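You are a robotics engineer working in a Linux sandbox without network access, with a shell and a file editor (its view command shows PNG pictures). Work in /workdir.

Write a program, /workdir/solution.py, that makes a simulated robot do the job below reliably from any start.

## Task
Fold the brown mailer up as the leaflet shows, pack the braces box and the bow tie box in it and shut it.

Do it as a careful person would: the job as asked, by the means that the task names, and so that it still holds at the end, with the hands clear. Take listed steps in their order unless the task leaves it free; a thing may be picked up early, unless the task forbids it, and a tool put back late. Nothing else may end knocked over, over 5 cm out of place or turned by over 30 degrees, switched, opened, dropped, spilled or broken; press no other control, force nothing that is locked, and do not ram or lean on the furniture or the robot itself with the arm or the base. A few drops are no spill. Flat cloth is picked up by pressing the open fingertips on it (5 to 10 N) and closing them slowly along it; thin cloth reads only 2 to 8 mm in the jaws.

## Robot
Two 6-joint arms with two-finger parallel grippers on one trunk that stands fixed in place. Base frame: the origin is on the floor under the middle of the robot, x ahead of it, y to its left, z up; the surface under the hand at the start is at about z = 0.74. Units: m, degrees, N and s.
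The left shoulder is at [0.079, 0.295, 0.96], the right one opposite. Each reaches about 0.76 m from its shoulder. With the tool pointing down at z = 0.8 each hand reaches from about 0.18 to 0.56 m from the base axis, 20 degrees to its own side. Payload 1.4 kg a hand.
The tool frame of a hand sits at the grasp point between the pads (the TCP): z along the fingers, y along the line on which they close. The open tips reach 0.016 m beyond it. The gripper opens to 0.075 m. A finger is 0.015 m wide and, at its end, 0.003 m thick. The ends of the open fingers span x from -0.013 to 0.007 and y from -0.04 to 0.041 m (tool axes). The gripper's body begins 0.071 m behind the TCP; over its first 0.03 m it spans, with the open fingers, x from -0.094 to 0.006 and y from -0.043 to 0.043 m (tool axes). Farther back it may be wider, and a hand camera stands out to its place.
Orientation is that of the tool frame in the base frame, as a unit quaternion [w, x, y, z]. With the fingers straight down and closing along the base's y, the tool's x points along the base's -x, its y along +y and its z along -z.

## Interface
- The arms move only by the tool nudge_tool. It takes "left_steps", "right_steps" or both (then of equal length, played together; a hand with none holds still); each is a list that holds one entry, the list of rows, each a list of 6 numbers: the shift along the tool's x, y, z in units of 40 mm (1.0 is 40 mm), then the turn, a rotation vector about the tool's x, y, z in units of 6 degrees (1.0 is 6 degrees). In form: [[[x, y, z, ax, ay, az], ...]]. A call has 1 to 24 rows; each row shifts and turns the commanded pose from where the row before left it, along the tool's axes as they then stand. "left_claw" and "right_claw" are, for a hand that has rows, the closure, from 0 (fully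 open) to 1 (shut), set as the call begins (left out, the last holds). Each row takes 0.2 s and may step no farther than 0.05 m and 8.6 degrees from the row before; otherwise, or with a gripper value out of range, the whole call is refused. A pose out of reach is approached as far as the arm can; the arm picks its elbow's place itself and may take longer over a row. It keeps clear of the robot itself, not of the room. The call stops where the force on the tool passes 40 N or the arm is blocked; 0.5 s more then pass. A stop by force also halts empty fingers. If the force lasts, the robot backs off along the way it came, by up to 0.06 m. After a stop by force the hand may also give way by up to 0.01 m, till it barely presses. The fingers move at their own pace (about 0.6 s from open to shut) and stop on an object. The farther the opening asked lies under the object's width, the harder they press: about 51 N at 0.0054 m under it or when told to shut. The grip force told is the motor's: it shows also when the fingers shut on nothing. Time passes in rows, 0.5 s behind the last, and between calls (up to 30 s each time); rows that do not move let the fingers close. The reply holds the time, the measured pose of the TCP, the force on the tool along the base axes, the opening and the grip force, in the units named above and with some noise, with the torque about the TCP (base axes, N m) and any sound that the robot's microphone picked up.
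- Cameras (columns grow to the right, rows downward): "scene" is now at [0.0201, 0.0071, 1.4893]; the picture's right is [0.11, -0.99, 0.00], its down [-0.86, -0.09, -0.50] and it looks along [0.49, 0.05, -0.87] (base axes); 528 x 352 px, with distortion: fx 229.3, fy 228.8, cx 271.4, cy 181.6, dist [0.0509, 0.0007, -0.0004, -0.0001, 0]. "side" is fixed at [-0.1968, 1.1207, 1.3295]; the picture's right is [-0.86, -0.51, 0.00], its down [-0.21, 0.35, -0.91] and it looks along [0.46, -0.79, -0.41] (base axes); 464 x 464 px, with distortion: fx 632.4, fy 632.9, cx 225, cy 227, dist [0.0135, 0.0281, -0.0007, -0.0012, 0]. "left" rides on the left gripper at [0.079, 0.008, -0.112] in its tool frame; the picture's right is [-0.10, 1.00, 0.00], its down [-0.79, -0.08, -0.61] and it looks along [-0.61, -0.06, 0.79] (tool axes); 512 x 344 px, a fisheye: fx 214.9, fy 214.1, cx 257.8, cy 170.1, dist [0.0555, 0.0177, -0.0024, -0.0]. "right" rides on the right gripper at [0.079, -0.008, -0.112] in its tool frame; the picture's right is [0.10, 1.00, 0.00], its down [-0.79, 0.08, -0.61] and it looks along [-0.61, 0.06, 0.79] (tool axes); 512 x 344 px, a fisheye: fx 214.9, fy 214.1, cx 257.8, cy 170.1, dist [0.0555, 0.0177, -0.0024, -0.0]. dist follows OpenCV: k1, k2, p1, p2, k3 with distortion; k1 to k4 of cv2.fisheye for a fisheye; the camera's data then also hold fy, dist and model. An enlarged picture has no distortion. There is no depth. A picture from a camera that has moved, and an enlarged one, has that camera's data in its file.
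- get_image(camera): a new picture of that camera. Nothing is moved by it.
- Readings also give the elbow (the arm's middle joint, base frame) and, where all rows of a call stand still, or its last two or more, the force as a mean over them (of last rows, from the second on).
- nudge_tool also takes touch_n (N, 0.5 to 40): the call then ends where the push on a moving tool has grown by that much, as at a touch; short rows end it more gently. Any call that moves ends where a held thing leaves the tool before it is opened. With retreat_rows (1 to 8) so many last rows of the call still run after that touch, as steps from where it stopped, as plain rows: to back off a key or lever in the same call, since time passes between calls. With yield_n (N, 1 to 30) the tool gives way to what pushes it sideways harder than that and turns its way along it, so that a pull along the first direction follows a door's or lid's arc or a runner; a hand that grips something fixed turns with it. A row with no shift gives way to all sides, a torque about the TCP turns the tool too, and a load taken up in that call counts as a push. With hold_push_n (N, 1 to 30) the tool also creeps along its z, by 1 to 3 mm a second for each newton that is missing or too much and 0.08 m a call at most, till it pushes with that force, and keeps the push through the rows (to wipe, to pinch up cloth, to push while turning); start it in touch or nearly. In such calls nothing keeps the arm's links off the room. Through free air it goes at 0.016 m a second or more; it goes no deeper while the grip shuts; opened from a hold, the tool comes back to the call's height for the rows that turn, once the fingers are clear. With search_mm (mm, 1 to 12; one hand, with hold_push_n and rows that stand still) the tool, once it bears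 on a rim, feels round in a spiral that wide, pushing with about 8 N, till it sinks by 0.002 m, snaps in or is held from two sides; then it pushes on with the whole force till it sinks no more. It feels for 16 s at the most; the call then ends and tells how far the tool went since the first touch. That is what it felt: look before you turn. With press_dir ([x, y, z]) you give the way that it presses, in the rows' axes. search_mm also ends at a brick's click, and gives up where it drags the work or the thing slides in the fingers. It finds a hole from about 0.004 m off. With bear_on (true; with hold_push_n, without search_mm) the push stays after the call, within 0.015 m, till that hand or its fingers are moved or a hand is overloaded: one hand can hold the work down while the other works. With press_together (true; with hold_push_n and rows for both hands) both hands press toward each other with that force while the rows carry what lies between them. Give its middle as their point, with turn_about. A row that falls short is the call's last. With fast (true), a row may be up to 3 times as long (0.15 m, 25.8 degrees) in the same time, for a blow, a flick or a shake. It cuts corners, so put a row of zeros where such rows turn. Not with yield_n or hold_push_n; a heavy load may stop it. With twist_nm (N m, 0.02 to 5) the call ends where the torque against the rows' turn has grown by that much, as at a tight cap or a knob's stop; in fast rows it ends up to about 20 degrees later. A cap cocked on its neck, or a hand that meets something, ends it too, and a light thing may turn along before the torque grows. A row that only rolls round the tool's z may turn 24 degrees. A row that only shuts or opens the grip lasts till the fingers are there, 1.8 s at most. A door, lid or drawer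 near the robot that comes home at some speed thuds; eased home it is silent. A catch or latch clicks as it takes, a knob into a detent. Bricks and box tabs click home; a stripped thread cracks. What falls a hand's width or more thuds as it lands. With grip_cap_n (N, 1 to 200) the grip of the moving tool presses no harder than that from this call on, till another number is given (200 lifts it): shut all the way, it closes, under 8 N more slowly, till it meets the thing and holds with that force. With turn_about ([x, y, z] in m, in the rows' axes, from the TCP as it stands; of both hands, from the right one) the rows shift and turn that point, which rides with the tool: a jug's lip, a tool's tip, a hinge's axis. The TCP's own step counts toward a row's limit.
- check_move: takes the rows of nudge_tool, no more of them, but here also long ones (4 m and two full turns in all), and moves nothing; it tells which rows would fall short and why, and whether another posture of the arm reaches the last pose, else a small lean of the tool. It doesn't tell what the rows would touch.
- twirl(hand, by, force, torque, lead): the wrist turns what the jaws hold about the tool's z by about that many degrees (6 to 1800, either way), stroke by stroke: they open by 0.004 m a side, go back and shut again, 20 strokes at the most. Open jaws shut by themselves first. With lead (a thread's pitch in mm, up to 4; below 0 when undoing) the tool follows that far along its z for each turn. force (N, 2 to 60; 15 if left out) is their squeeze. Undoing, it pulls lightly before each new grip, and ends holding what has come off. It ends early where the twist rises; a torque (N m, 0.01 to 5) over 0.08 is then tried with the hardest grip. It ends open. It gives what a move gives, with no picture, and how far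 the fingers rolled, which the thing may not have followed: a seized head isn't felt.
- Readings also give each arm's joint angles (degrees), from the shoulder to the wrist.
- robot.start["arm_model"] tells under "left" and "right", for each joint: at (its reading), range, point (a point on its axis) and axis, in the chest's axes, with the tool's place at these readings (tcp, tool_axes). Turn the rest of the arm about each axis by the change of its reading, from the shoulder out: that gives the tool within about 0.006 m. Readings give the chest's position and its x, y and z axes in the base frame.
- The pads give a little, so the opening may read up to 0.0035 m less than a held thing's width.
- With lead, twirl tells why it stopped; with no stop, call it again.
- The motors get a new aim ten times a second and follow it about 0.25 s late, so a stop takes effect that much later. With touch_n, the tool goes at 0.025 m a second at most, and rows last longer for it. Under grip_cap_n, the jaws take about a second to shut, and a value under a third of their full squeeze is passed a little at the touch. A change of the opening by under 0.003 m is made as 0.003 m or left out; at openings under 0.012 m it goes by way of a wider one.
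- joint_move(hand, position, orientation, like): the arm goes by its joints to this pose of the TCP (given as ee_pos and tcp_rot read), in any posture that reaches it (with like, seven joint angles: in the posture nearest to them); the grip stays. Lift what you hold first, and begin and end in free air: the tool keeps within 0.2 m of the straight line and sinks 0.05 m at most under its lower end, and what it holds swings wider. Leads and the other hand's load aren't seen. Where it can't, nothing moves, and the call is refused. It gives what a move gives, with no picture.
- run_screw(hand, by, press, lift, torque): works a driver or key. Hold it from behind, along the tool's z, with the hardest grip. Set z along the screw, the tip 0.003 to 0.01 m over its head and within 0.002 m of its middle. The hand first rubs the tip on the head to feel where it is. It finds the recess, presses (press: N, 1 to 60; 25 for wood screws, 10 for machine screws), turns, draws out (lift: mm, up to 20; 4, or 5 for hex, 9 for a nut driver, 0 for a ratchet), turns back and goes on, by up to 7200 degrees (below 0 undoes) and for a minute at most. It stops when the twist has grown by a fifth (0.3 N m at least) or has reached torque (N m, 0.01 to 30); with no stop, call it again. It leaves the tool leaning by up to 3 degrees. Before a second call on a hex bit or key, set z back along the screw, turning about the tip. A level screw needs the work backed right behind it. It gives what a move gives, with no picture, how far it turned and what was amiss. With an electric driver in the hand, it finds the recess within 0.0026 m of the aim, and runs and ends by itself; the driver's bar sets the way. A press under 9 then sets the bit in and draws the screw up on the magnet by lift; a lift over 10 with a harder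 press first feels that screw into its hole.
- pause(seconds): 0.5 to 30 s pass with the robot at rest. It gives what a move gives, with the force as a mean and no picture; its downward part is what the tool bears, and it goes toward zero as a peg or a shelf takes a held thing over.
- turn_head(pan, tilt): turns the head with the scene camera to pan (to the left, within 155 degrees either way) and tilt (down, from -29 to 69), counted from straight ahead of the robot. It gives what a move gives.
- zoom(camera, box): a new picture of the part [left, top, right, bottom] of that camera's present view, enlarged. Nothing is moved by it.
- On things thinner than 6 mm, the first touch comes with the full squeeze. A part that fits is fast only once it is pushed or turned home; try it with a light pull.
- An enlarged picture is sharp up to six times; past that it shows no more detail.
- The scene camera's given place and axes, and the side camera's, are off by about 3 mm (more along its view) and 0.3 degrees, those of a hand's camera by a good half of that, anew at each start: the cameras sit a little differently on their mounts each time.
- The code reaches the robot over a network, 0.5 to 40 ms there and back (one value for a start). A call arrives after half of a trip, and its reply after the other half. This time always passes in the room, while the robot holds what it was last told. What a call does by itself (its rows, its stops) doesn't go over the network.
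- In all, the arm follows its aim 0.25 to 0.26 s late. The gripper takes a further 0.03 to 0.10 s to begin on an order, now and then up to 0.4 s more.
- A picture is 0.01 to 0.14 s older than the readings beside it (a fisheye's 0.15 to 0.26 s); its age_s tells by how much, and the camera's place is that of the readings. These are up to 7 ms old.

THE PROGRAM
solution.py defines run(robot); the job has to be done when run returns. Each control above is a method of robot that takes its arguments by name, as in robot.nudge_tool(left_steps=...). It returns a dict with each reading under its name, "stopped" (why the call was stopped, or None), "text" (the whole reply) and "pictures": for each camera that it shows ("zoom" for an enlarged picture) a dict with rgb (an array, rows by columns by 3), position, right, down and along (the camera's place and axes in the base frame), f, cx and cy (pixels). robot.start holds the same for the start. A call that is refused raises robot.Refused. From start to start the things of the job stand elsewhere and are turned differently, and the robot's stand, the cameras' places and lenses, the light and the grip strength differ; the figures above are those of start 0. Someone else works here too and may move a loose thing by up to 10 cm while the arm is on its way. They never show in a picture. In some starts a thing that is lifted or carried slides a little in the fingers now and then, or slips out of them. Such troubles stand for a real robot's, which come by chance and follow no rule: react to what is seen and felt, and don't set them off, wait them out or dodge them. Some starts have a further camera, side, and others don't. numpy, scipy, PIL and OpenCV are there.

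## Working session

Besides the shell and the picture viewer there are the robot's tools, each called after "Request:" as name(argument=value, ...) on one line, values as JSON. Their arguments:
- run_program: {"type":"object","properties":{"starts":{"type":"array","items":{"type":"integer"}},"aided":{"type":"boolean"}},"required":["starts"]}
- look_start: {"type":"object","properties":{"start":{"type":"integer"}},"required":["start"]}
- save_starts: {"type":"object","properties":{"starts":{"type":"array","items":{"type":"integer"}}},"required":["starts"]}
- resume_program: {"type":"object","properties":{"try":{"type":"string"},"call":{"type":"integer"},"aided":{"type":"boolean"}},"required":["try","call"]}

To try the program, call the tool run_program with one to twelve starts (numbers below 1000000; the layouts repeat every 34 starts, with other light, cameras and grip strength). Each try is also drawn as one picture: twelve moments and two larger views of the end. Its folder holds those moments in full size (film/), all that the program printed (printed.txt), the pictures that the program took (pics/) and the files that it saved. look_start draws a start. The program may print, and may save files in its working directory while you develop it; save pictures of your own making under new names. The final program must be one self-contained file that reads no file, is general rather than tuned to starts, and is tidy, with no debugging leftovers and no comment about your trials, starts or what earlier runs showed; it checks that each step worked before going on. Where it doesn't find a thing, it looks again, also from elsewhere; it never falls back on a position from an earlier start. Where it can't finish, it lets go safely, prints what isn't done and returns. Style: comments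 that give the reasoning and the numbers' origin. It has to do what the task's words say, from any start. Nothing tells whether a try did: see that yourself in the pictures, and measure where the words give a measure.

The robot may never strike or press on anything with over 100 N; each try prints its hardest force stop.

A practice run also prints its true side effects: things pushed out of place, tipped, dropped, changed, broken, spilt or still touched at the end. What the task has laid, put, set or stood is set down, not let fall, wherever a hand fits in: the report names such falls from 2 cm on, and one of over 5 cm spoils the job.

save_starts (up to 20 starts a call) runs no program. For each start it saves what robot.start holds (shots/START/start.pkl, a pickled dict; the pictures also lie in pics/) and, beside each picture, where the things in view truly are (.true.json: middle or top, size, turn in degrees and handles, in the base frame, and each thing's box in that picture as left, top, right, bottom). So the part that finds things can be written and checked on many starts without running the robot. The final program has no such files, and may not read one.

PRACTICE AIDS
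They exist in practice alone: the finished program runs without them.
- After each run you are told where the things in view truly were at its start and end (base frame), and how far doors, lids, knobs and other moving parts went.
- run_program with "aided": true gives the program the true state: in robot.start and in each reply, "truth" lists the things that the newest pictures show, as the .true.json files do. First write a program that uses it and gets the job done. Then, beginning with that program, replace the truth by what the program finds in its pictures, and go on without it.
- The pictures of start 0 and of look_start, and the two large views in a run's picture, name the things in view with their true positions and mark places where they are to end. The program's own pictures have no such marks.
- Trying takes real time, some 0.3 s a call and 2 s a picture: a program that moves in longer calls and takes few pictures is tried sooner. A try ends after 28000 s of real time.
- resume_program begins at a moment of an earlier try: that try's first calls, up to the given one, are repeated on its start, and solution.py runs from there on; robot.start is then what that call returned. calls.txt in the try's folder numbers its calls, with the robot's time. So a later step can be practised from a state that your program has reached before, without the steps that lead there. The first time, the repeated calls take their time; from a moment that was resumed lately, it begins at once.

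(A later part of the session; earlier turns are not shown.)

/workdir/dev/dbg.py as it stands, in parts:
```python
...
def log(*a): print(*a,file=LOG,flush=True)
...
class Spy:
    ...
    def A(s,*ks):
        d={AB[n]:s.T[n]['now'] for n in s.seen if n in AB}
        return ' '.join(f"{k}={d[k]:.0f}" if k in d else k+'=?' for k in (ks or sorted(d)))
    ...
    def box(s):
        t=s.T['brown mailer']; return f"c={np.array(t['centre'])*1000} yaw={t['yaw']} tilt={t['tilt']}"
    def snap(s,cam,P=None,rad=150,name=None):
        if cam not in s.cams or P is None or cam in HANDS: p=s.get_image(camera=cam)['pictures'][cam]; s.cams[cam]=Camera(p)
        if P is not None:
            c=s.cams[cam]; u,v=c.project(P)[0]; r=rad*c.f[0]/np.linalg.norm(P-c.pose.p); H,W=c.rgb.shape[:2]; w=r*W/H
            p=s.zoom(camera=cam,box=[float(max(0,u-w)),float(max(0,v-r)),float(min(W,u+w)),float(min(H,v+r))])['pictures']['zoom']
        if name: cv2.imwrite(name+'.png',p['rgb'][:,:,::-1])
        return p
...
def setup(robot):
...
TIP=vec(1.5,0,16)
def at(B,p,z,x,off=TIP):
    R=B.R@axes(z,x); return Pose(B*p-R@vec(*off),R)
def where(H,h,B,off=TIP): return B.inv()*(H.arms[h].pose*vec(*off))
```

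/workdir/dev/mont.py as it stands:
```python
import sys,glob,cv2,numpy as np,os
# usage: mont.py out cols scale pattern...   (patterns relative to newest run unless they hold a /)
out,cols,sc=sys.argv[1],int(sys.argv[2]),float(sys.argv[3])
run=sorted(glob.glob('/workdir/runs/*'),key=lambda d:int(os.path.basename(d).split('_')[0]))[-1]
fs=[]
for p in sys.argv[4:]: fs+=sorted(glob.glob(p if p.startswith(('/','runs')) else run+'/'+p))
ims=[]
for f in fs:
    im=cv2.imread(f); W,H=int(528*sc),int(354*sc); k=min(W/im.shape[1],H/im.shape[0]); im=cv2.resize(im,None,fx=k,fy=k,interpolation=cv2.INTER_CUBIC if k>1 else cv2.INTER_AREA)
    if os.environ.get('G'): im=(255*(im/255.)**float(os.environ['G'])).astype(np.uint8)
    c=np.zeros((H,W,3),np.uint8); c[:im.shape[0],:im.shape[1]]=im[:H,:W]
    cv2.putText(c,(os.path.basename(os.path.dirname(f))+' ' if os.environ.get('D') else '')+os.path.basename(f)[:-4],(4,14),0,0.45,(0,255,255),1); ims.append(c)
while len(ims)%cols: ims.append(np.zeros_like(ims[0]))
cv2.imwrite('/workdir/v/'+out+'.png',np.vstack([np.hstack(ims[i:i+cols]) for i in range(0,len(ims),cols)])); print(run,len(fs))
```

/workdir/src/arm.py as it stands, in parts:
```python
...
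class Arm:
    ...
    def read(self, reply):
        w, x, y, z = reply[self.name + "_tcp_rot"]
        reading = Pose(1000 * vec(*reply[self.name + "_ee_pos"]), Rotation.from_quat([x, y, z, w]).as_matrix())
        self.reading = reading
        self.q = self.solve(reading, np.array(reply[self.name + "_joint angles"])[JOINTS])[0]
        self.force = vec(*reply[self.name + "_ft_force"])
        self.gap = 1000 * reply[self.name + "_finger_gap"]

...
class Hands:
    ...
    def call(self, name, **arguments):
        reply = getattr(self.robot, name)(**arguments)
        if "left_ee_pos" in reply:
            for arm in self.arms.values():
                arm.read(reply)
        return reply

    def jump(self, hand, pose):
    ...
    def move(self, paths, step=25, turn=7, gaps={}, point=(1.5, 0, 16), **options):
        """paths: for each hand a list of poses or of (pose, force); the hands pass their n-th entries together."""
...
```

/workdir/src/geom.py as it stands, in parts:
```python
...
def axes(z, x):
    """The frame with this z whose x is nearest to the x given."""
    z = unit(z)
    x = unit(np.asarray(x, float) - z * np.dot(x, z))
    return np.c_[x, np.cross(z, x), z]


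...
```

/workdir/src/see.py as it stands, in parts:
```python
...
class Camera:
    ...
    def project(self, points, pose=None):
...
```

```bash
cd /workdir; W=260 dev/L; G=0.7 python3 dev/mont.py m 2 1.2 's?.png'
```

```text
7.7
L -217 20 5 [-216.7    2.    19.7] [-1.3  2.5 -1. ] lo=5 lt=4 li=3
L -213 30 10 [-203.6    3.1   31.4] [ 1.1  1.7 -1.2] lo=-0 lt=1 li=1
L -206 40 20 [-198.5    2.3   42.7] [ 1.4  1.6 -1.6] lo=-0 lt=1 li=1
L -196 48 25 [-192.1    2.2   49.7] [-0.1  1.2  0.5] lo=-0 lt=1 li=1
L -185 50 30 [-184.4    0.3   51.2] [-0.9 -0.8  0.4] lo=-0 lt=1 li=1
L -170 50 40 [-171.1    0.3   49.3] [0.7 0.6 1.2] lo=-0 lt=1 li=1
L -150 48 45 [-151.5    1.4   48.1] [ 0.3 -0.1  1.2] lo=-0 lt=1 li=1
L -130 46 50 [-131.4    0.3   45.9] [-1.5  0.1  2.7] lo=-0 lt=1 li=1
L -110 46 50 [-111.3   -1.3   46.4] [-1.9 -1.   1.6] lo=-0 lt=1 li=1
L -90 46 50 [-91.3  -1.3  46.6] [-1.8 -1.2  1.3] lo=-0 lt=1 li=1
L -100 46 50 [-100.4    1.6   45.8] [ 2.   0.9 -2.4] lo=-0 lt=1 li=1
L -110 46 50 [-109.9    2.1   45.5] [ 0.4  0.3 -1.7] lo=-0 lt=1 li=1
L -120 46 50 [-119.8    2.5   45.7] [ 0.6  1.4 -1.7] lo=-0 lt=1 li=1
L -130 46 50 [-129.2    1.6   45.2] [ 0.8  0.4 -2.1] lo=-0 lt=1 li=1
L -145 42 50 [-144.2    2.5   41.8] [ 0.5 -0.4  1.9] lo=-0 lt=1 li=1
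L -160 36 50 [-159.6    2.6   37. ] [0.7 0.3 0.5] lo=-0 lt=1 li=1
L -190 20 50 [-190.2    2.    19. ] [-0.2 -0.3  2.3] lo=-0 lt=1 li=1
L -230 15 50 [-229.9    1.6   14. ] [-0.7  0.2  1.1] lo=-0 lt=0 li=1
paused lo=-0 lt=0 li=1 c=[390. -23. 741.] yaw=-71.0 tilt=0
paused lo=-0 lt=0 li=1 c=[390. -23. 741.] yaw=-71.0 tilt=0
/workdir/runs/020_start18 2
```

```bash
cd /workdir; cat > solution.py <<'E'
import sys; sys.path.insert(0,'/workdir/dev')
from dbg import *
def run(robot):
    r,H,B=setup(robot)
    H.call('turn_head',pan=0,tilt=60)
    hold=lambda z:at(B,(45,0,z),(-0.3,0,-1),(0,-1,0))
    H.jump('right',hold(80)); H.move({'right':[hold(8)]},gaps={'right':0})
    H.move({'right':(hold(3),-20*UP)})
    F=lambda fx,fz:B.R@vec(fx,0,fz)
    mv=lambda *w,**k:H.move({'left':list(w)},**k)
    r.snap('scene',B*(-100,0,20),150)
    hz=lambda:round(sum(r.a(k)*l for k,l in (('lo',124),('lt',63),('li',56)))/57.3,1)
    L=lambda x,z,t=0:at(B,(x,0,z),(sin(t),0,-cos(t)),(0,-1,0))
    H.jump('left',L(-232,60))
    for k,top in enumerate((9,14,20)):
        mv(L(-228,12),L(-226,6),gaps={'left':0})
        mv((L(-221,0),F(0,-3)),(L(-219,0),F(3,-3)),(L(-219,0),F(3,-3)),step=3)
        mv((L(-219,0),F(3,0)),(L(-219,top),F(3,0)),step=1.5); a=hz(),r.A('lo','lt','li')
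        mv((L(-219,2),F(3,0)),L(-228,2),step=3); log(a,hz(),[r.a(k) for k in ('lo','lt','li')])
    def step(x,z,t,fx=0,fz=0,s=4):
        mv((L(x,z,t),F(fx,fz)),step=s,turn=4)
        log('L',x,z,t,where(H,'left',B),B.R.T@H.arms['left'].force,r.A('lo','lt','li'))
    for a in ((-228,2,40),(-217,1,40,2),(-215,15,40,2),(-206,30,40,1),(-196,42,45),(-185,46,45),(-170,48,45),(-150,46,45),(-130,46,50),(-110,46,50),(-90,46,50)): step(*a)
    r.snap('scene',B*(-100,0,20),120,'s0')
    for a in ((-100,46,50),(-110,46,50),(-120,46,50),(-130,46,50),(-145,42,50),(-160,36,50),(-190,20,50),(-230,15,50)): step(*a)
    r.snap('scene',B*(-100,0,20),120,'s1')
    for t in (10,30): H.call('pause',seconds=t); log('paused',r.A('lo','lt','li'),r.box())
E
```

```text
(no output)
```

Request:
run_program(starts=[18], aided=true)

```text
start 18: the program ran to its end; ended at 102 s after 46 calls; force stops 0; side effects: wj mailer is still touched; picture: runs/021_start18/film.png
truly, at the start (base frame, m): brown mailer middle [0.39, -0.023, 0.741], turned -71.0 degrees; braces box middle [0.448, -0.342, 0.749], turned 10.0 degrees; brown mailer inside top [0.394, -0.022, 0.743], turned -71.0 degrees; bow tie box middle [0.579, 0.23, 0.749], turned -99.0 degrees; brown mailer right front ear middle [0.347, -0.16, 0.741], turned to -0.0 degrees (shut 90.0, open 0.0); brown mailer right outer wall middle [0.431, -0.141, 0.741], turned to -0.0 degrees (shut 90.0, open 0.0); brown mailer right wall top middle [0.442, -0.173, 0.741], turned to 0.0 degrees (shut 90.0, open 0.0); brown mailer right inner wall middle [0.452, -0.204, 0.741], turned to 0.0 degrees (shut 90.0, open 0.0); brown mailer front wall middle [0.308, -0.052, 0.741], turned to 0.0 degrees (shut 90.0, open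 0.0); brown mailer right back ear middle [0.509, -0.104, 0.741], turned to 0.0 degrees (shut 90.0, open 0.0); brown mailer back wall middle [0.473, 0.005, 0.741], turned to -0.0 degrees (shut 90.0, open 0.0); brown mailer left front ear middle [0.272, 0.057, 0.741], turned to -0.0 degrees (shut 90.0, open 0.0); brown mailer right lid wing middle [0.588, -0.066, 0.741], turned to 0.0 degrees (shut 90.0, open 0.0); brown mailer left outer wall middle [0.35, 0.094, 0.741], turned to -0.0 degrees (shut 90.0, open 0.0); brown mailer lid middle [0.553, 0.033, 0.741], turned to -0.0 degrees (shut 90.0, open 0.0); brown mailer left back ear middle [0.434, 0.113, 0.741], turned to 0.0 degrees (shut 90.0, open 0.0)
truly, at the end (base frame, m): brown mailer middle [0.39, -0.023, 0.741], turned -71.0 degrees; braces box middle [0.448, -0.342, 0.749], turned 10.0 degrees; brown mailer inside top [0.394, -0.022, 0.743], turned -71.0 degrees; bow tie box middle [0.579, 0.23, 0.749], turned -99.0 degrees; brown mailer left inner wall middle [0.328, 0.157, 0.743], turned to 1.0 degrees (shut 90.0, open 0.0); brown mailer right outer wall middle [0.431, -0.141, 0.741], turned to 0.0 degrees (shut 90.0, open 0.0); brown mailer left wall top middle [0.339, 0.126, 0.742], turned to 0.9 degrees (shut 90.0, open 0.0); brown mailer back wall middle [0.473, 0.005, 0.741], turned to 0.0 degrees (shut 90.0, open 0.0); brown mailer right back ear middle [0.509, -0.104, 0.742], turned to 0.0 degrees (shut 90.0, open 0.0); brown mailer front wall middle [0.308, -0.052, 0.742], turned to 0.0 degrees (shut 90.0, open 0.0); brown mailer right wall top middle [0.442, -0.173, 0.742], turned to -0.0 degrees (shut 90.0, open 0.0); brown mailer right front ear middle [0.347, -0.16, 0.742], turned to 0.0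 degrees (shut 90.0, open 0.0); brown mailer left outer wall middle [0.35, 0.094, 0.741], turned to -0.0 degrees (shut 90.0, open 0.0); brown mailer right inner wall middle [0.452, -0.204, 0.742], turned to -0.0 degrees (shut 90.0, open 0.0); brown mailer left back ear middle [0.434, 0.113, 0.742], turned to 0.0 degrees (shut 90.0, open 0.0); brown mailer left front ear middle [0.272, 0.057, 0.742], turned to -0.0 degrees (shut 90.0, open 0.0)
truly, parts that move: brown mailer right front ear turns from 90 (shut) to 0 (open) degrees: -0 at the start, -0 to -0 on the way, 0 at the end; brown mailer right outer wall turns from 90 (shut) to 0 (open) degrees: -0 at the start, -0 to -0 on the way, 0 at the end; brown mailer right wall top turns from 90 (shut) to 0 (open) degrees: 0 at the start, 0 to 0 on the way, -0 at the end; brown mailer right inner wall turns from 90 (shut) to 0 (open) degrees: 0 at the start, 0 to 0 on the way, -0 at the end; brown mailer front wall turns from 90 (shut) to 0 (open) degrees: 0 at the start, 0 to 0 on the way, 0 at the end; brown mailer right back ear turns from 90 (shut) to 0 (open) degrees: 0 at the start, 0 to 0 on the way, 0 at the end; brown mailer back wall turns from 90 (shut) to 0 (open) degrees: -0 at the start, -0 to -0 on the way, 0 at the end; brown mailer left front ear turns from 90 (shut) to 0 (open) degrees: -0 at the start, -0 to -0 on the way, -0 at the end
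```

```bash
cd /workdir; W=260 dev/L; G=0.7 python3 dev/mont.py m 2 1.2 's?.png'
```

```text
(7.3, 'lo=2 lt=1 li=1') 2.4 [0.0, 1.1, 1.2]
(14.0, 'lo=4 lt=3 li=2') 3.5 [0.4, 1.2, 1.3]
(21.4, 'lo=6 lt=4 li=3') 3.5 [0.5, 1.1, 1.2]
L -228 2 40 [-229.3    0.5    2.6] [0.3 0.5 0.7] lo=0 lt=1 li=1
L -217 1 40 [-218.7    0.8    1.7] [-4.1 -1.3  1.6] lo=0 lt=1 li=1
L -215 15 40 [-213.7    2.4   16. ] [-0.3 -0.3 -1.6] lo=-0 lt=1 li=1
L -206 30 40 [-204.6    1.    31.2] [ 0.3 -0.2 -2.7] lo=-0 lt=1 li=1
L -196 42 45 [-197.     0.8   40.8] [ 0.8 -1.7  0. ] lo=-0 lt=1 li=1
L -185 46 45 [-186.3   -1.5   45.3] [-0.2  0.6 -1.3] lo=-0 lt=1 li=1
L -170 48 45 [-170.9   -0.6   48.5] [-0.9 -1.4  1.8] lo=-0 lt=1 li=1
L -150 46 45 [-151.    -0.6   46.7] [-0.2 -0.2  0.8] lo=-0 lt=1 li=1
L -130 46 50 [-131.3    0.7   45.2] [0.5 0.3 0. ] lo=-0 lt=1 li=1
L -110 46 50 [-111.2   -0.9   46.2] [-1.2 -0.8  0.5] lo=-0 lt=1 li=1
L -90 46 50 [-91.4  -0.7  46.3] [-1.6 -1.5  1. ] lo=-0 lt=1 li=1
L -100 46 50 [-99.4   1.3  44.9] [ 1.   1.2 -1.8] lo=-0 lt=1 li=1
L -110 46 50 [-110.     1.6   45.1] [ 1.1 -0.2 -1.2] lo=-0 lt=1 li=1
L -120 46 50 [-119.8    1.8   44.7] [ 1.3  1.1 -1.9] lo=-0 lt=1 li=1
L -130 46 50 [-130.3    1.5   44.8] [ 0.9  1.2 -2.1] lo=-0 lt=1 li=1
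L -145 42 50 [-145.1    1.7   41. ] [ 1.   0.2 -0.7] lo=-0 lt=1 li=1
L -160 36 50 [-160.3    2.5   36.6] [0.3 0.3 0.5] lo=-0 lt=1 li=1
L -190 20 50 [-190.6    2.3   19.4] [-0.1 -0.9  0.7] lo=-0 lt=1 li=1
L -230 15 50 [-230.    2.   14.] [ 0.6 -0.2  1. ] lo=-0 lt=1 li=1
paused lo=-0 lt=1 li=1 c=[390. -23. 741.] yaw=-71.0 tilt=0
paused lo=-0 lt=1 li=1 c=[390. -23. 741.] yaw=-71.0 tilt=0
/workdir/runs/021_start18 2
```

```bash
cd /workdir; python3 - <<'E'
s=open('solution.py').read()
s=s.replace("enumerate((9,14,20))","enumerate((12,))")
a=s.index("    for a in ((-228,2,40)"); b=s.index("\n",a)
s=s[:a]+"    for a in ((-226,0,8),(-219,0,8,3),(-218,15,8,3,0,2),(-213,30,10,3,0,2),(-205,42,15,3,0,2),(-195,50,25,2),(-180,52,35,1),(-165,50,45),(-150,46,45),(-130,46,50),(-110,46,50),(-90,46,50)): step(*a)"+s[b:]
open('solution.py','w').write(s)
E
```

```text
(no output)
```

Request:
run_program(starts=[18], aided=true)

```text
start 18: the program ran to its end; ended at 89 s after 39 calls; force stops 0; side effects: wj mailer is still touched; picture: runs/022_start18/film.png
truly, at the start (base frame, m): brown mailer middle [0.39, -0.023, 0.741], turned -71.0 degrees; braces box middle [0.448, -0.342, 0.749], turned 10.0 degrees; brown mailer inside top [0.394, -0.022, 0.743], turned -71.0 degrees; bow tie box middle [0.579, 0.23, 0.749], turned -99.0 degrees; brown mailer right front ear middle [0.347, -0.16, 0.741], turned to -0.0 degrees (shut 90.0, open 0.0); brown mailer right outer wall middle [0.431, -0.141, 0.741], turned to -0.0 degrees (shut 90.0, open 0.0); brown mailer right wall top middle [0.442, -0.173, 0.741], turned to 0.0 degrees (shut 90.0, open 0.0); brown mailer right inner wall middle [0.452, -0.204, 0.741], turned to 0.0 degrees (shut 90.0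, open 0.0); brown mailer front wall middle [0.308, -0.052, 0.741], turned to 0.0 degrees (shut 90.0, open 0.0); brown mailer right back ear middle [0.509, -0.104, 0.741], turned to 0.0 degrees (shut 90.0, open 0.0); brown mailer back wall middle [0.473, 0.005, 0.741], turned to -0.0 degrees (shut 90.0, open 0.0); brown mailer left front ear middle [0.272, 0.057, 0.741], turned to -0.0 degrees (shut 90.0, open 0.0); brown mailer right lid wing middle [0.588, -0.066, 0.741], turned to 0.0 degrees (shut 90.0, open 0.0); brown mailer left outer wall middle [0.35, 0.094, 0.741], turned to -0.0 degrees (shut 90.0, open 0.0); brown mailer lid middle [0.553, 0.033, 0.741], turned to -0.0 degrees (shut 90.0, open 0.0); brown mailer left back ear middle [0.434, 0.113, 0.741], turned to 0.0 degrees (shut 90.0, open 0.0)
truly, at the end (base frame, m): brown mailer middle [0.39, -0.023, 0.741], turned -71.0 degrees; braces box middle [0.448, -0.342, 0.749], turned 10.0 degrees; brown mailer inside top [0.394, -0.022, 0.743], turned -71.0 degrees; bow tie box middle [0.579, 0.23, 0.749], turned -99.0 degrees; brown mailer left inner wall middle [0.328, 0.157, 0.742], turned to 0.0 degrees (shut 90.0, open 0.0); brown mailer right outer wall middle [0.431, -0.141, 0.741], turned to 0.0 degrees (shut 90.0, open 0.0); brown mailer left wall top middle [0.339, 0.126, 0.742], turned to -0.1 degrees (shut 90.0, open 0.0); brown mailer back wall middle [0.473, 0.005, 0.741], turned to 0.0 degrees (shut 90.0, open 0.0); brown mailer right back ear middle [0.509, -0.104, 0.742], turned to 0.0 degrees (shut 90.0, open 0.0); brown mailer front wall middle [0.308, -0.052, 0.742], turned to 0.0 degrees (shut 90.0, open 0.0); brown mailer right wall top middle [0.442, -0.173, 0.742], turned to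 -0.0 degrees (shut 90.0, open 0.0); brown mailer right front ear middle [0.347, -0.16, 0.742], turned to 0.0 degrees (shut 90.0, open 0.0); brown mailer left outer wall middle [0.35, 0.094, 0.742], turned to 0.0 degrees (shut 90.0, open 0.0); brown mailer right inner wall middle [0.452, -0.204, 0.742], turned to -0.0 degrees (shut 90.0, open 0.0); brown mailer left back ear middle [0.434, 0.113, 0.742], turned to 0.0 degrees (shut 90.0, open 0.0); brown mailer left front ear middle [0.272, 0.057, 0.742], turned to 0.0 degrees (shut 90.0, open 0.0)
truly, parts that move: brown mailer right front ear turns from 90 (shut) to 0 (open) degrees: -0 at the start, -0 to -0 on the way, 0 at the end; brown mailer right outer wall turns from 90 (shut) to 0 (open) degrees: -0 at the start, -0 to -0 on the way, 0 at the end; brown mailer right wall top turns from 90 (shut) to 0 (open) degrees: 0 at the start, 0 to 0 on the way, -0 at the end; brown mailer right inner wall turns from 90 (shut) to 0 (open) degrees: 0 at the start, 0 to 0 on the way, -0 at the end; brown mailer front wall turns from 90 (shut) to 0 (open) degrees: 0 at the start, 0 to 0 on the way, 0 at the end; brown mailer right back ear turns from 90 (shut) to 0 (open) degrees: 0 at the start, 0 to 0 on the way, 0 at the end; brown mailer back wall turns from 90 (shut) to 0 (open) degrees: -0 at the start, -0 to -0 on the way, 0 at the end; brown mailer left front ear turns from 90 (shut) to 0 (open) degrees: -0 at the start, -0 to -0 on the way, 0 at the end
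```

```bash
cd /workdir; W=260 dev/L; G=0.7 python3 dev/mont.py m 2 1.2 's?.png'
```

```text
(9.8, 'lo=3 lt=2 li=2') -0.1 [0.0, -0.1, 0.0]
L -226 0 8 [-227.1   -0.5   -0.4] [ 1.  -0.6 -0.7] lo=0 lt=-0 li=0
L -219 0 8 [-218.1   -0.2    0.8] [-3.9 -1.   0.9] lo=0 lt=-0 li=0
L -218 15 8 [-209.5    5.    15.2] [-0.7 -0.9 -1.2] lo=0 lt=-0 li=0
L -213 30 10 [-203.7    4.9   31. ] [-0.4  1.1 -2.1] lo=0 lt=-0 li=0
L -205 42 15 [-197.1    3.4   43.6] [ 0.9  1.  -0.2] lo=0 lt=-0 li=0
L -195 50 25 [-191.2    2.2   51.7] [ 0.9  0.9 -0.5] lo=0 lt=-0 li=0
L -180 52 35 [-178.7    1.3   52.8] [ 1.   1.6 -1.2] lo=0 lt=-0 li=0
L -165 50 45 [-165.9    0.7   49.9] [0.1 1.2 1.1] lo=0 lt=-0 li=0
L -150 46 45 [-150.2   -0.6   47.1] [-1.5 -0.9  1.7] lo=0 lt=-0 li=0
L -130 46 50 [-131.2    1.    44.8] [-0.9 -1.   0.4] lo=0 lt=-0 li=0
L -110 46 50 [-110.4   -0.8   45.8] [-0.8 -1.3  1. ] lo=0 lt=-0 li=0
L -90 46 50 [-90.7  -0.9  46.8] [-0.7 -0.7  1.8] lo=0 lt=-0 li=0
L -100 46 50 [-98.7   1.7  44.7] [ 1.1  0.8 -1. ] lo=0 lt=-0 li=0
L -110 46 50 [-109.3    1.9   44.9] [ 1.1  1.4 -2.2] lo=0 lt=-0 li=0
L -120 46 50 [-119.     2.6   44.7] [ 1.1  0.7 -0.7] lo=0 lt=-0 li=0
L -130 46 50 [-129.     2.3   44.6] [ 1.3  0.3 -1.8] lo=0 lt=-0 li=0
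L -145 42 50 [-143.8    2.8   41.4] [ 1.5  1.5 -0.5] lo=0 lt=-0 li=0
L -160 36 50 [-159.6    2.7   36. ] [-0.3  0.2  0.7] lo=0 lt=-0 li=0
L -190 20 50 [-189.5    3.3   19.5] [ 0.4 -0.3  1.1] lo=0 lt=-0 li=0
L -230 15 50 [-229.9    2.5   13.9] [ 0.9 -2.1  1.4] lo=0 lt=-0 li=0
paused lo=0 lt=-0 li=0 c=[390. -23. 741.] yaw=-71.0 tilt=0
paused lo=0 lt=-0 li=0 c=[390. -23. 741.] yaw=-71.0 tilt=0
/workdir/runs/022_start18 2
```

```bash
cd /workdir; cat > solution.py <<'E'
import sys; sys.path.insert(0,'/workdir/dev')
from dbg import *
def run(robot):
    r,H,B=setup(robot)
    H.call('turn_head',pan=0,tilt=60)
    hold=lambda z:at(B,(45,0,z),(-0.3,0,-1),(0,-1,0))
    H.jump('right',hold(80)); H.move({'right':[hold(8)]},gaps={'right':0})
    H.move({'right':(hold(3),-25*UP)})
    F=lambda fx,fz:B.R@vec(fx,0,fz)
    mv=lambda *w,**k:H.move({'left':list(w)},**k)
    r.snap('scene',B*(-100,0,20),150)
    L=lambda x,z,t=0,y=0:at(B,(x,y,z),(sin(t),0,-cos(t)),(0,-1,0))
    H.jump('left',L(-232,60))
    for hx,rad,y,ks in ((-157.5,61.5,0,('lo','lt','li')),(-89.8,53,-80,('lfe',))):
      def arc(a,t,f,rr=rad): return (L(hx-rr*cos(a),rr*sin(a),t,y),F(f*cos(a),-f*sin(a)))
      def step(*w,s=2):
        mv(*w,step=s,turn=4); log('L',where(H,'left',B),B.R.T@H.arms['left'].force,r.A(*ks))
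      for k in range(4):
        mv(L(hx-rad-8,25,0,y),L(hx-rad-7,6,0,y),gaps={'left':0})
        mv((L(hx-rad-2,0,0,y),F(0,-3)),(L(hx-rad,0,0,y),F(4,-3)),(L(hx-rad,0,0,y),F(4,-3)),step=3)
        step(arc(0,0,4),arc(5,0,4),arc(10,0,5),s=1.5)
        if sum(r.a(k) for k in ks)>3: break
      for a in (20,30,40,50): step(arc(a-5,0,5),arc(a,0,5))
      step(arc(55,15,0,rad-10)); step(arc(60,35,0,rad-15),s=4)
      for top in (70,90,120) if y else ():
        for a in list(range(60,top+1,10))+list(range(top-10,0,-15)): step(arc(a,50,0,40),s=6)
      if not y:
        for a in ((-165,45,45),(-150,45,45),(-130,46,50),(-110,46,50),(-90,46,50)): step(L(*a),s=6)
        r.snap('scene',B*(-100,0,20),120,'s0')
        for a in ((-100,46,50),(-110,46,50),(-120,46,50),(-130,46,50),(-145,42,50),(-160,36,50),(-190,20,50),(-230,15,50)): step(L(*a),s=6)
        r.snap('scene',B*(-100,0,20),120,'s1')
        for t in (10,30): H.call('pause',seconds=t); log('paused',r.A('lo','lt','li'),r.box())
        mv(L(-230,60),L(-230,60,0,-100),L(-160,60,0,-100))
E
```

```text
(no output)
```

Request:
run_program(starts=[18], aided=true)

```text
start 18: the program ran to its end; ended at 132 s after 78 calls; force stops 0; side effects: wj mailer is still touched; picture: runs/023_start18/film.png
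truly, at the start (base frame, m): brown mailer middle [0.39, -0.023, 0.741], turned -71.0 degrees; braces box middle [0.448, -0.342, 0.749], turned 10.0 degrees; brown mailer inside top [0.394, -0.022, 0.743], turned -71.0 degrees; bow tie box middle [0.579, 0.23, 0.749], turned -99.0 degrees; brown mailer right front ear middle [0.347, -0.16, 0.741], turned to -0.0 degrees (shut 90.0, open 0.0); brown mailer right outer wall middle [0.431, -0.141, 0.741], turned to -0.0 degrees (shut 90.0, open 0.0); brown mailer right wall top middle [0.442, -0.173, 0.741], turned to 0.0 degrees (shut 90.0, open 0.0); brown mailer right inner wall middle [0.452, -0.204, 0.741], turned to 0.0 degrees (shut 90.0, open 0.0); brown mailer front wall middle [0.308, -0.052, 0.741], turned to 0.0 degrees (shut 90.0, open 0.0); brown mailer right back ear middle [0.509, -0.104, 0.741], turned to 0.0 degrees (shut 90.0, open 0.0); brown mailer back wall middle [0.473, 0.005, 0.741], turned to -0.0 degrees (shut 90.0, open 0.0); brown mailer left front ear middle [0.272, 0.057, 0.741], turned to -0.0 degrees (shut 90.0, open 0.0); brown mailer right lid wing middle [0.588, -0.066, 0.741], turned to 0.0 degrees (shut 90.0, open 0.0); brown mailer left outer wall middle [0.35, 0.094, 0.741], turned to -0.0 degrees (shut 90.0, open 0.0); brown mailer lid middle [0.553, 0.033, 0.741], turned to -0.0 degrees (shut 90.0, open 0.0); brown mailer left back ear middle [0.434, 0.113, 0.741], turned to 0.0 degrees (shut 90.0, open 0.0)
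truly, at the end (base frame, m): brown mailer middle [0.39, -0.023, 0.741], turned -71.0 degrees; braces box middle [0.448, -0.342, 0.749], turned 10.0 degrees; brown mailer inside top [0.394, -0.022, 0.743], turned -71.0 degrees; bow tie box middle [0.579, 0.23, 0.749], turned -99.0 degrees; brown mailer left front ear middle [0.272, 0.057, 0.742], turned to 0.0 degrees (shut 90.0, open 0.0); brown mailer right outer wall middle [0.43, -0.141, 0.742], turned to 0.0 degrees (shut 90.0, open 0.0); brown mailer left outer wall middle [0.35, 0.094, 0.742], turned to 0.1 degrees (shut 90.0, open 0.0); brown mailer back wall middle [0.473, 0.005, 0.741], turned to 0.0 degrees (shut 90.0, open 0.0); brown mailer left wall top middle [0.339, 0.126, 0.742], turned to -0.2 degrees (shut 90.0, open 0.0); brown mailer right back ear middle [0.509, -0.104, 0.742], turned to 0.0 degrees (shut 90.0, open 0.0); brown mailer front wall middle [0.308, -0.052, 0.742], turned to 0.0 degrees (shut 90.0, open 0.0); brown mailer right wall top middle [0.442, -0.173, 0.742], turned to -0.0 degrees (shut 90.0, open 0.0); brown mailer right front ear middle [0.347, -0.16, 0.742], turned to 0.0 degrees (shut 90.0, open 0.0); brown mailer left inner wall middle [0.328, 0.157, 0.742], turned to -0.1 degrees (shut 90.0, open 0.0); brown mailer right inner wall middle [0.452, -0.204, 0.742], turned to -0.0 degrees (shut 90.0, open 0.0); brown mailer left back ear middle [0.434, 0.113, 0.742], turned to 0.0 degrees (shut 90.0, open 0.0)
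truly, parts that move: brown mailer right front ear turns from 90 (shut) to 0 (open) degrees: -0 at the start, -0 to -0 on the way, 0 at the end; brown mailer right outer wall turns from 90 (shut) to 0 (open) degrees: -0 at the start, -0 to -0 on the way, 0 at the end; brown mailer right wall top turns from 90 (shut) to 0 (open) degrees: 0 at the start, 0 to 0 on the way, -0 at the end; brown mailer right inner wall turns from 90 (shut) to 0 (open) degrees: 0 at the start, 0 to 0 on the way, -0 at the end; brown mailer front wall turns from 90 (shut) to 0 (open) degrees: 0 at the start, 0 to 0 on the way, 0 at the end; brown mailer right back ear turns from 90 (shut) to 0 (open) degrees: 0 at the start, 0 to 0 on the way, 0 at the end; brown mailer back wall turns from 90 (shut) to 0 (open) degrees: -0 at the start, -0 to -0 on the way, 0 at the end; brown mailer left front ear turns from 90 (shut) to 0 (open) degrees: -0 at the start, -0 to 7.8 on the way, 0 at the end
```

```bash
cd /workdir; W=260 dev/L; G=0.7 python3 dev/mont.py m 2 1.2 's?.png'
```

```text
L [-217.3    2.4    9.6] [-2.5  1.7 -1. ] lo=2 lt=3 li=2
L [-215.6    2.    19.4] [-5.4  0.1 -0.5] lo=4 lt=5 li=5
L [-199.6    5.4   29.3] [-1.2 -0.2 -1.5] lo=0 lt=-0 li=-0
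L [-191.2    6.6   37.9] [ 0.2  0.5 -1.9] lo=0 lt=-0 li=-0
L [-184.7    6.3   45.2] [-1.6 -1.  -1. ] lo=0 lt=-0 li=-0
L [-188.1   -0.    41.6] [ 1.8  1.8 -1.2] lo=0 lt=-0 li=-0
L [-181.    -0.5   40.1] [0.4 0.8 0.5] lo=0 lt=-0 li=-0
L [-165.9    0.9   44.3] [ 0.7 -0.3  0. ] lo=0 lt=-0 li=-0
L [-150.5   -1.4   45.7] [-1.4 -1.3  1.4] lo=0 lt=-0 li=-0
L [-131.4    0.4   45.7] [-0.   0.5  1. ] lo=0 lt=-0 li=-0
L [-111.2   -1.4   46.6] [-1.1 -1.1  1.2] lo=0 lt=-0 li=-0
L [-91.1  -1.5  46.9] [-0.9 -0.6  0.7] lo=0 lt=-0 li=-0
L [-100.     1.3   45.1] [ 1.2  1.1 -1.4] lo=0 lt=-0 li=-0
L [-109.5    1.5   45.6] [ 1.6  1.  -1.9] lo=0 lt=-0 li=-0
L [-119.3    1.2   45.3] [ 1.   1.6 -2.3] lo=0 lt=-0 li=-0
L [-129.4    1.3   45. ] [ 0.3  1.6 -1. ] lo=0 lt=-0 li=-0
L [-143.9    1.7   42.2] [ 1.1 -1.2  1.9] lo=0 lt=-0 li=-0
L [-158.9    2.    36. ] [ 0.6  0.  -0.3] lo=0 lt=-0 li=-0
L [-189.5    1.5   20.4] [ 0.6 -1.3  2.3] lo=0 lt=-0 li=-0
L [-229.6    0.8   14.9] [ 0.3 -0.8  1.1] lo=0 lt=-0 li=-0
paused lo=0 lt=-0 li=-0 c=[390. -23. 741.] yaw=-71.0 tilt=0
paused lo=0 lt=-0 li=-0 c=[390. -23. 741.] yaw=-71.0 tilt=0
L [-138.4  -78.7    7.4] [-4.6  0.8 -1.2] lfe=8
L [-121.6  -74.3   18. ] [-0.4  0.6 -1.9] lfe=-0
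L [-117.   -72.4   25.1] [-1.   0.9 -0.2] lfe=-0
L [-112.7  -74.1   33.1] [-0.5  0.7 -2.4] lfe=-0
L [-108.4  -74.    39.4] [-1.8 -1.2 -1.4] lfe=-0
L [-114.2  -80.5   34.6] [ 2.7  1.  -0.5] lfe=-0
L [-108.3  -80.2   32.6] [ 0.7  0.2 -0.5] lfe=-0
   >> 48 None ["left hand out of reach, approached as far as the arm can: row 4 (row 4: the arm would meet the robot's body; short by 0.001 m and 3.0 degrees)"]
L [-105.2  -79.8   38.2] [ 2.  -0.3  4.5] lfe=0
L [-101.7  -80.6   38.3] [-1.4  0.2  1.9] lfe=0
L [-104.8  -77.7   38.4] [2.5 1.9 2.2] lfe=0
   >> 51 None ["left hand out of reach, approached as far as the arm can: row 1 (row 1: the arm would meet the robot's body; short by 0.005 m and 0.0 degrees)"]
L [-104.8  -77.8   38.2] [3.7 1.6 4.6] lfe=0
   >> 52 None ["left hand out of reach, approached as far as the arm can: row 1 (row 1: the arm would meet the robot's body; short by 0.005 m and 0.0 degrees)"]
L [-104.8  -77.8   38.2] [2.5 2.1 3.9] lfe=0
   >> 53 None ["left hand out of reach, approached as far as the arm can: row 1 (row 1: the arm would meet the robot's body; short by 0.005 m and 0.0 degrees)"]
L [-104.8  -77.8   38.2] [2.4 1.4 3.2] lfe=0
L [-89.  -79.8  57.3] [-0.8 -0.2 -2. ] lfe=0
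L [-82.6 -80.3  59.6] [ 0.7  0.2 -1.8] lfe=0
L [-75.7 -81.   61.1] [-1.4 -0.9  1.1] lfe=0
L [-68.6 -80.2  61.9] [-2.5 -0.6  0.7] lfe=0
L [-75.  -78.9  59.9] [ 0.8  0.6 -0.5] lfe=0
L [-86.1 -80.   56.6] [ 1.1  1.4 -1.3] lfe=0
L [-94.1 -79.7  53.3] [0.6 0.  0.7] lfe=0
L [-102.5  -80.4   45.7] [ 0.6 -1.   1.8] lfe=0
L [-106.1  -80.6   38.6] [-0.2  0.5  3.4] lfe=0
   >> 63 None ["left hand out of reach, approached as far as the arm can: row 2 (row 2: the arm would meet the robot's body; short by 0.005 m and 0.0 degrees)"]
L [-105.6  -81.7   38.4] [1.5 2.1 5.9] lfe=0
L [-86.9 -80.2  63.8] [-0.8  0.3 -1.4] lfe=0
L [-80.  -79.8  67.1] [-0.6 -0.1 -0.2] lfe=0
L [-73.  -79.9  68.9] [-1.6 -0.5  0.7] lfe=0
L [-66.8 -79.8  68.3] [-1.5 -1.9  1.4] lfe=0
L [-60.2 -80.4  66.9] [-1.7 -1.2  1.2] lfe=0
L [-54.2 -80.8  64.5] [-1.1  0.5  0.6] lfe=0
L [-48.5 -80.5  60.7] [-2.3 -1.2  1.5] lfe=0
L [-52.3 -79.   64.3] [ 1.5  1.3 -1.6] lfe=0
L [-62.  -78.8  67.4] [ 1.5  1.8 -1.9] lfe=0
L [-72.8 -78.8  66.7] [ 1.5  1.2 -1.4] lfe=0
L [-84.3 -79.9  63.5] [ 1.5 -0.1 -1. ] lfe=0
L [-93.2 -79.1  59.3] [ 0.5 -0.7  1.1] lfe=0
L [-100.1  -79.2   52.8] [ 0.6 -0.1  1.4] lfe=0
L [-105.7  -79.7   43.9] [-0.9  0.9  1.1] lfe=0
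L [-106.1  -82.3   38.4] [1.2 1.9 5.1] lfe=0
/workdir/runs/023_start18 2
```

```bash
cd /workdir; cat > solution.py <<'E'
import sys; sys.path.insert(0,'/workdir/dev')
from dbg import *
def run(robot):
    r,H,B=setup(robot)
    H.call('turn_head',pan=0,tilt=60)
    hold=lambda z:at(B,(45,0,z),(-0.3,0,-1),(0,-1,0))
    H.jump('right',hold(80)); H.move({'right':[hold(8)]},gaps={'right':0})
    H.move({'right':(hold(3),-25*UP)})
    F=lambda fx,fz:B.R@vec(fx,0,fz)
    mv=lambda *w,**k:H.move({'left':list(w)},**k)
    r.snap('scene',B*(-100,0,20),150)
    hz=lambda:round(sum(r.a(k)*l for k,l in (('lo',124),('lt',63),('li',56)))/57.3,1)
    L=lambda x,z,t=0,o=TIP:at(B,(x,0,z),(sin(t),0,-cos(t)),(0,-1,0),o)
    H.jump('left',L(-232,60))
    for k in range(4):
        mv(L(-228,12),L(-226,6),gaps={'left':0})
        mv((L(-221,0),F(0,-3)),(L(-219,0),F(4,-3)),(L(-219,0),F(4,-3)),step=3)
        mv((L(-219,0),F(4,0)),(L(-219,14),F(4,0)),step=2); a=[hz()]
        for i in range(3): H.call('pause',seconds=3); a.append(hz())
        mv((L(-219,7),F(3,0)),L(-228,7),step=3); log(a,hz())
        if hz()>2.5: break
    o=vec(1.5,35.5*-np.sign(axes((0,0,-1),(0,-1,0))[0,1]),17)
    mv(L(-230,15),L(-230,15,30,o),gaps={'left':75})
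    def step(x,z,t,fx=0,fz=0,s=4):
        mv((L(x,z,t,o),F(fx,fz)),step=s,turn=4,point=o)
        log('L',x,z,t,where(H,'left',B,o),B.R.T@H.arms['left'].force,r.A('lo','lt','li'))
    for a in ((-224,4,30),(-224,1.5,30),(-217,1.5,30,2),(-215,12,30,3),(-210,25,40,3),(-198,38,50,2),(-180,40,55,1),(-160,40,55),(-140,42,55)): step(*a)
    r.snap('scene',B*(-100,0,20),120,'s0')
    if hz()<10: return
    mv(L(-170,30,55,o),point=o); log(r.A('lo','lt','li'))
    mv(L(-220,15,55,o),point=o,step=6); log(r.A('lo','lt','li'))
    r.snap('scene',B*(-100,0,20),120,'s1')
    for t in (10,30): H.call('pause',seconds=t); log('paused',r.A('lo','lt','li'),r.box())
    o=vec(1.5,0,16); mv(L(-220,25,55,o),gaps={'left':0})
    for a in ((-160,35,55),(-130,46,50),(-110,46,50),(-90,46,50),(-75,42,50),(-60,36,50)): step(*a)
    r.snap('scene',B*(-100,0,20),120,'s2')
    for a in ((-75,42,50),(-90,46,50),(-100,46,50),(-110,46,50),(-120,42,50),(-130,36,50),(-145,30,50),(-190,20,50)): step(*a)
    r.snap('scene',B*(-100,0,20),120,'s3')
    for t in (10,30): H.call('pause',seconds=t); log('paused',r.A('lo','lt','li'),r.box())
E
```

```text
(no output)
```

Request:
run_program(starts=[18], aided=true)

```text
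start 18: the program ran to its end; ended at 42 s after 29 calls; force stops 0; side effects: wj mailer is still touched; picture: runs/024_start18/film.png
truly, at the start (base frame, m): brown mailer middle [0.39, -0.023, 0.741], turned -71.0 degrees; braces box middle [0.448, -0.342, 0.749], turned 10.0 degrees; brown mailer inside top [0.394, -0.022, 0.743], turned -71.0 degrees; bow tie box middle [0.579, 0.23, 0.749], turned -99.0 degrees; brown mailer right front ear middle [0.347, -0.16, 0.741], turned to -0.0 degrees (shut 90.0, open 0.0); brown mailer right outer wall middle [0.431, -0.141, 0.741], turned to -0.0 degrees (shut 90.0, open 0.0); brown mailer right wall top middle [0.442, -0.173, 0.741], turned to 0.0 degrees (shut 90.0, open 0.0); brown mailer right inner wall middle [0.452, -0.204, 0.741], turned to 0.0 degrees (shut 90.0, open 0.0); brown mailer front wall middle [0.308, -0.052, 0.741], turned to 0.0 degrees (shut 90.0, open 0.0); brown mailer right back ear middle [0.509, -0.104, 0.741], turned to 0.0 degrees (shut 90.0, open 0.0); brown mailer back wall middle [0.473, 0.005, 0.741], turned to -0.0 degrees (shut 90.0, open 0.0); brown mailer left front ear middle [0.272, 0.057, 0.741], turned to -0.0 degrees (shut 90.0, open 0.0); brown mailer right lid wing middle [0.588, -0.066, 0.741], turned to 0.0 degrees (shut 90.0, open 0.0); brown mailer left outer wall middle [0.35, 0.094, 0.741], turned to -0.0 degrees (shut 90.0, open 0.0); brown mailer lid middle [0.553, 0.033, 0.741], turned to -0.0 degrees (shut 90.0, open 0.0); brown mailer left back ear middle [0.434, 0.113, 0.741], turned to 0.0 degrees (shut 90.0, open 0.0)
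truly, at the end (base frame, m): brown mailer middle [0.39, -0.023, 0.741], turned -71.0 degrees; braces box middle [0.448, -0.342, 0.749], turned 10.0 degrees; brown mailer inside top [0.394, -0.022, 0.743], turned -71.0 degrees; bow tie box middle [0.579, 0.23, 0.749], turned -99.0 degrees; brown mailer right outer wall middle [0.431, -0.141, 0.741], turned to 0.0 degrees (shut 90.0, open 0.0); brown mailer left outer wall middle [0.35, 0.094, 0.742], turned to 0.3 degrees (shut 90.0, open 0.0); brown mailer left wall top middle [0.339, 0.126, 0.742], turned to 1.2 degrees (shut 90.0, open 0.0); brown mailer left inner wall middle [0.328, 0.157, 0.744], turned to 1.3 degrees (shut 90.0, open 0.0); brown mailer back wall middle [0.473, 0.005, 0.741], turned to 0.0 degrees (shut 90.0, open 0.0); brown mailer right back ear middle [0.509, -0.104, 0.741], turned to 0.0 degrees (shut 90.0, open 0.0); brown mailer front wall middle [0.308, -0.052, 0.742], turned to 0.0 degrees (shut 90.0, open 0.0); brown mailer right wall top middle [0.442, -0.173, 0.742], turned to -0.0 degrees (shut 90.0, open 0.0); brown mailer right front ear middle [0.347, -0.16, 0.742], turned to 0.0 degrees (shut 90.0, open 0.0); brown mailer left front ear middle [0.272, 0.057, 0.742], turned to 0.0 degrees (shut 90.0, open 0.0); brown mailer left back ear middle [0.434, 0.113, 0.742], turned to 0.0 degrees (shut 90.0, open 0.0); brown mailer right inner wall middle [0.452, -0.204, 0.742], turned to -0.0 degrees (shut 90.0, open 0.0)
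truly, parts that move: brown mailer right front ear turns from 90 (shut) to 0 (open) degrees: -0 at the start, -0 to -0 on the way, 0 at the end; brown mailer right outer wall turns from 90 (shut) to 0 (open) degrees: -0 at the start, -0 to -0 on the way, 0 at the end; brown mailer right wall top turns from 90 (shut) to 0 (open) degrees: 0 at the start, 0 to 0 on the way, -0 at the end; brown mailer right inner wall turns from 90 (shut) to 0 (open) degrees: 0 at the start, 0 to 0 on the way, -0 at the end; brown mailer front wall turns from 90 (shut) to 0 (open) degrees: 0 at the start, 0 to 0 on the way, 0 at the end; brown mailer right back ear turns from 90 (shut) to 0 (open) degrees: 0 at the start, 0 to 0 on the way, 0 at the end; brown mailer back wall turns from 90 (shut) to 0 (open) degrees: -0 at the start, -0 to -0 on the way, 0 at the end; brown mailer left front ear turns from 90 (shut) to 0 (open) degrees: -0 at the start, -0 to -0 on the way, 0 at the end
```

```bash
cd /workdir; W=260 dev/L; G=0.7 python3 dev/mont.py m 2 1.2 's?.png'
```

```text
[13.2, 13.4, 13.5, 13.8] 3.6
L -224 4 30 [-226.1   -0.2    4.2] [-0.5 -0.8  0.9] lo=1 lt=1 li=1
L -224 1.5 30 [-226.     0.3    2.5] [-0.8 -0.7  1.3] lo=1 lt=1 li=1
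L -217 1.5 30 [-215.2    1.1    3.4] [-1.5 -1.   0.1] lo=1 lt=1 li=1
L -215 12 30 [-210.4    2.    13.1] [-0.7  0.9 -0.8] lo=0 lt=1 li=1
L -210 25 40 [-205.2    0.9   28. ] [-0.3 -0.9  0.8] lo=0 lt=1 li=1
L -198 38 50 [-195.9    0.7   40.1] [ 0.2  0.7 -0.4] lo=0 lt=1 li=1
L -180 40 55 [-181.     0.7   40.8] [-0.2  0.1  1. ] lo=0 lt=1 li=1
L -160 40 55 [-161.3   -0.9   41.2] [-0.4  0.   2.4] lo=0 lt=1 li=1
L -140 42 55 [-140.5   -1.7   43. ] [-0.5 -1.7  1.2] lo=0 lt=1 li=1
/workdir/runs/024_start18 1
```

```bash
cd /workdir; cat > solution.py <<'E'
import sys; sys.path.insert(0,'/workdir/dev')
from dbg import *
def run(robot):
    r,H,B=setup(robot)
    hold=lambda z:at(B,(45,-20,z),(-0.3,0,-1),(0,-1,0))
    H.jump('right',hold(80)); H.move({'right':[hold(8)]},gaps={'right':0})
    H.move({'right':(hold(3),-25*UP)})
    F=lambda fx,fz:B.R@vec(fx,0,fz)
    mv=lambda *w,**k:H.move({'left':list(w)},**k)
    L=lambda x,z,t=0,y=-47:at(B,(x,y,z),(sin(t),0,-cos(t)),(0,-1,0))
    H.jump('left',L(-232,60))
    hx,rad=-157.5,61.5
    def arc(a,t,f,rr=rad): return (L(hx-rr*cos(a),rr*sin(a),t),F(f*cos(a),-f*sin(a)))
    mv(L(hx-rad-8,25),L(hx-rad-7,6),gaps={'left':0})
    mv((L(hx-rad-2,0),F(0,-3)),(L(hx-rad,0),F(3,-3)),(L(hx-rad,0),F(3,-3)),step=3)
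    a_=H.arms['left']; u,v=r.snap('left')['cx'],0
    c=r.cams['left']; u,v=c.project(a_.reading*TIP)[0]
    for a in (0,4,8,12,16,20,23,26,29):
        mv(arc(a,0,3),step=1.5); p=r.zoom(camera='left',box=[u-30,v-25,u+30,v+20])['pictures']['zoom']; cv2.imwrite(f's{a:02d}.png',p['rgb'][:,:,::-1])
        log(a,where(H,'left',B),B.R.T@a_.force,[r.a(k) for k in ('lo','lt','li')])
    r.snap('right',name='t')
E
```

```text
(no output)
```

Request:
run_program(starts=[18], aided=true)

```text
start 18: the program ran to its end; ended at 22 s after 30 calls; force stops 0; side effects: wj mailer is still touched; wj mailer left inner is still touched; picture: runs/025_start18/film.png
truly, at the start (base frame, m): brown mailer middle [0.39, -0.023, 0.741], turned -71.0 degrees; braces box middle [0.448, -0.342, 0.749], turned 10.0 degrees; brown mailer inside top [0.394, -0.022, 0.743], turned -71.0 degrees; bow tie box middle [0.579, 0.23, 0.749], turned -99.0 degrees; brown mailer right front ear middle [0.347, -0.16, 0.741], turned to -0.0 degrees (shut 90.0, open 0.0); brown mailer right outer wall middle [0.431, -0.141, 0.741], turned to -0.0 degrees (shut 90.0, open 0.0); brown mailer right wall top middle [0.442, -0.173, 0.741], turned to 0.0 degrees (shut 90.0, open 0.0); brown mailer right inner wall middle [0.452, -0.204, 0.741], turned to 0.0 degrees (shut 90.0, open 0.0); brown mailer front wall middle [0.308, -0.052, 0.741], turned to 0.0 degrees (shut 90.0, open 0.0); brown mailer right back ear middle [0.509, -0.104, 0.741], turned to 0.0 degrees (shut 90.0, open 0.0); brown mailer back wall middle [0.473, 0.005, 0.741], turned to -0.0 degrees (shut 90.0, open 0.0); brown mailer left front ear middle [0.272, 0.057, 0.741], turned to -0.0 degrees (shut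 90.0, open 0.0); brown mailer right lid wing middle [0.588, -0.066, 0.741], turned to 0.0 degrees (shut 90.0, open 0.0); brown mailer left outer wall middle [0.35, 0.094, 0.741], turned to -0.0 degrees (shut 90.0, open 0.0); brown mailer lid middle [0.553, 0.033, 0.741], turned to -0.0 degrees (shut 90.0, open 0.0); brown mailer left back ear middle [0.434, 0.113, 0.741], turned to 0.0 degrees (shut 90.0, open 0.0)
truly, at the end (base frame, m): brown mailer middle [0.39, -0.023, 0.741], turned -71.0 degrees; braces box middle [0.448, -0.342, 0.749], turned 10.0 degrees; brown mailer inside top [0.394, -0.022, 0.743], turned -71.0 degrees; bow tie box middle [0.579, 0.23, 0.749], turned -99.0 degrees; brown mailer left inner wall middle [0.329, 0.155, 0.759], turned to 6.3 degrees (shut 90.0, open 0.0); brown mailer right outer wall middle [0.431, -0.141, 0.741], turned to 0.0 degrees (shut 90.0, open 0.0); brown mailer left wall top middle [0.339, 0.125, 0.749], turned to 6.7 degrees (shut 90.0, open 0.0); brown mailer front wall middle [0.308, -0.052, 0.741], turned to 0.0 degrees (shut 90.0, open 0.0); brown mailer right front ear middle [0.347, -0.16, 0.742], turned to 0.0 degrees (shut 90.0, open 0.0); brown mailer right wall top middle [0.442, -0.173, 0.742], turned to -0.0 degrees (shut 90.0, open 0.0); brown mailer left outer wall middle [0.35, 0.094, 0.745], turned to 6.0 degrees (shut 90.0, open 0.0); brown mailer back wall middle [0.473, 0.005, 0.741], turned to 0.0 degrees (shut 90.0, open 0.0); brown mailer left front ear middle [0.272, 0.057, 0.742], turned to 0.0 degrees (shut 90.0, open 0.0); brown mailer right back ear middle [0.509, -0.104, 0.741], turned to 0.0 degrees (shut 90.0, open 0.0); brown mailer right inner wall middle [0.452, -0.204, 0.742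], turned to -0.0 degrees (shut 90.0, open 0.0); brown mailer left back ear middle [0.434, 0.113, 0.742], turned to -0.0 degrees (shut 90.0, open 0.0)
truly, parts that move: brown mailer right front ear turns from 90 (shut) to 0 (open) degrees: -0 at the start, -0 to -0 on the way, 0 at the end; brown mailer right outer wall turns from 90 (shut) to 0 (open) degrees: -0 at the start, -0 to -0 on the way, 0 at the end; brown mailer right wall top turns from 90 (shut) to 0 (open) degrees: 0 at the start, 0 to 0 on the way, -0 at the end; brown mailer right inner wall turns from 90 (shut) to 0 (open) degrees: 0 at the start, 0 to 0 on the way, -0 at the end; brown mailer front wall turns from 90 (shut) to 0 (open) degrees: 0 at the start, 0 to 0 on the way, 0 at the end; brown mailer right back ear turns from 90 (shut) to 0 (open) degrees: 0 at the start, 0 to 0 on the way, 0 at the end; brown mailer back wall turns from 90 (shut) to 0 (open) degrees: -0 at the start, -0 to -0 on the way, 0 at the end; brown mailer left front ear turns from 90 (shut) to 0 (open) degrees: -0 at the start, -0 to -0 on the way, 0 at the end
```

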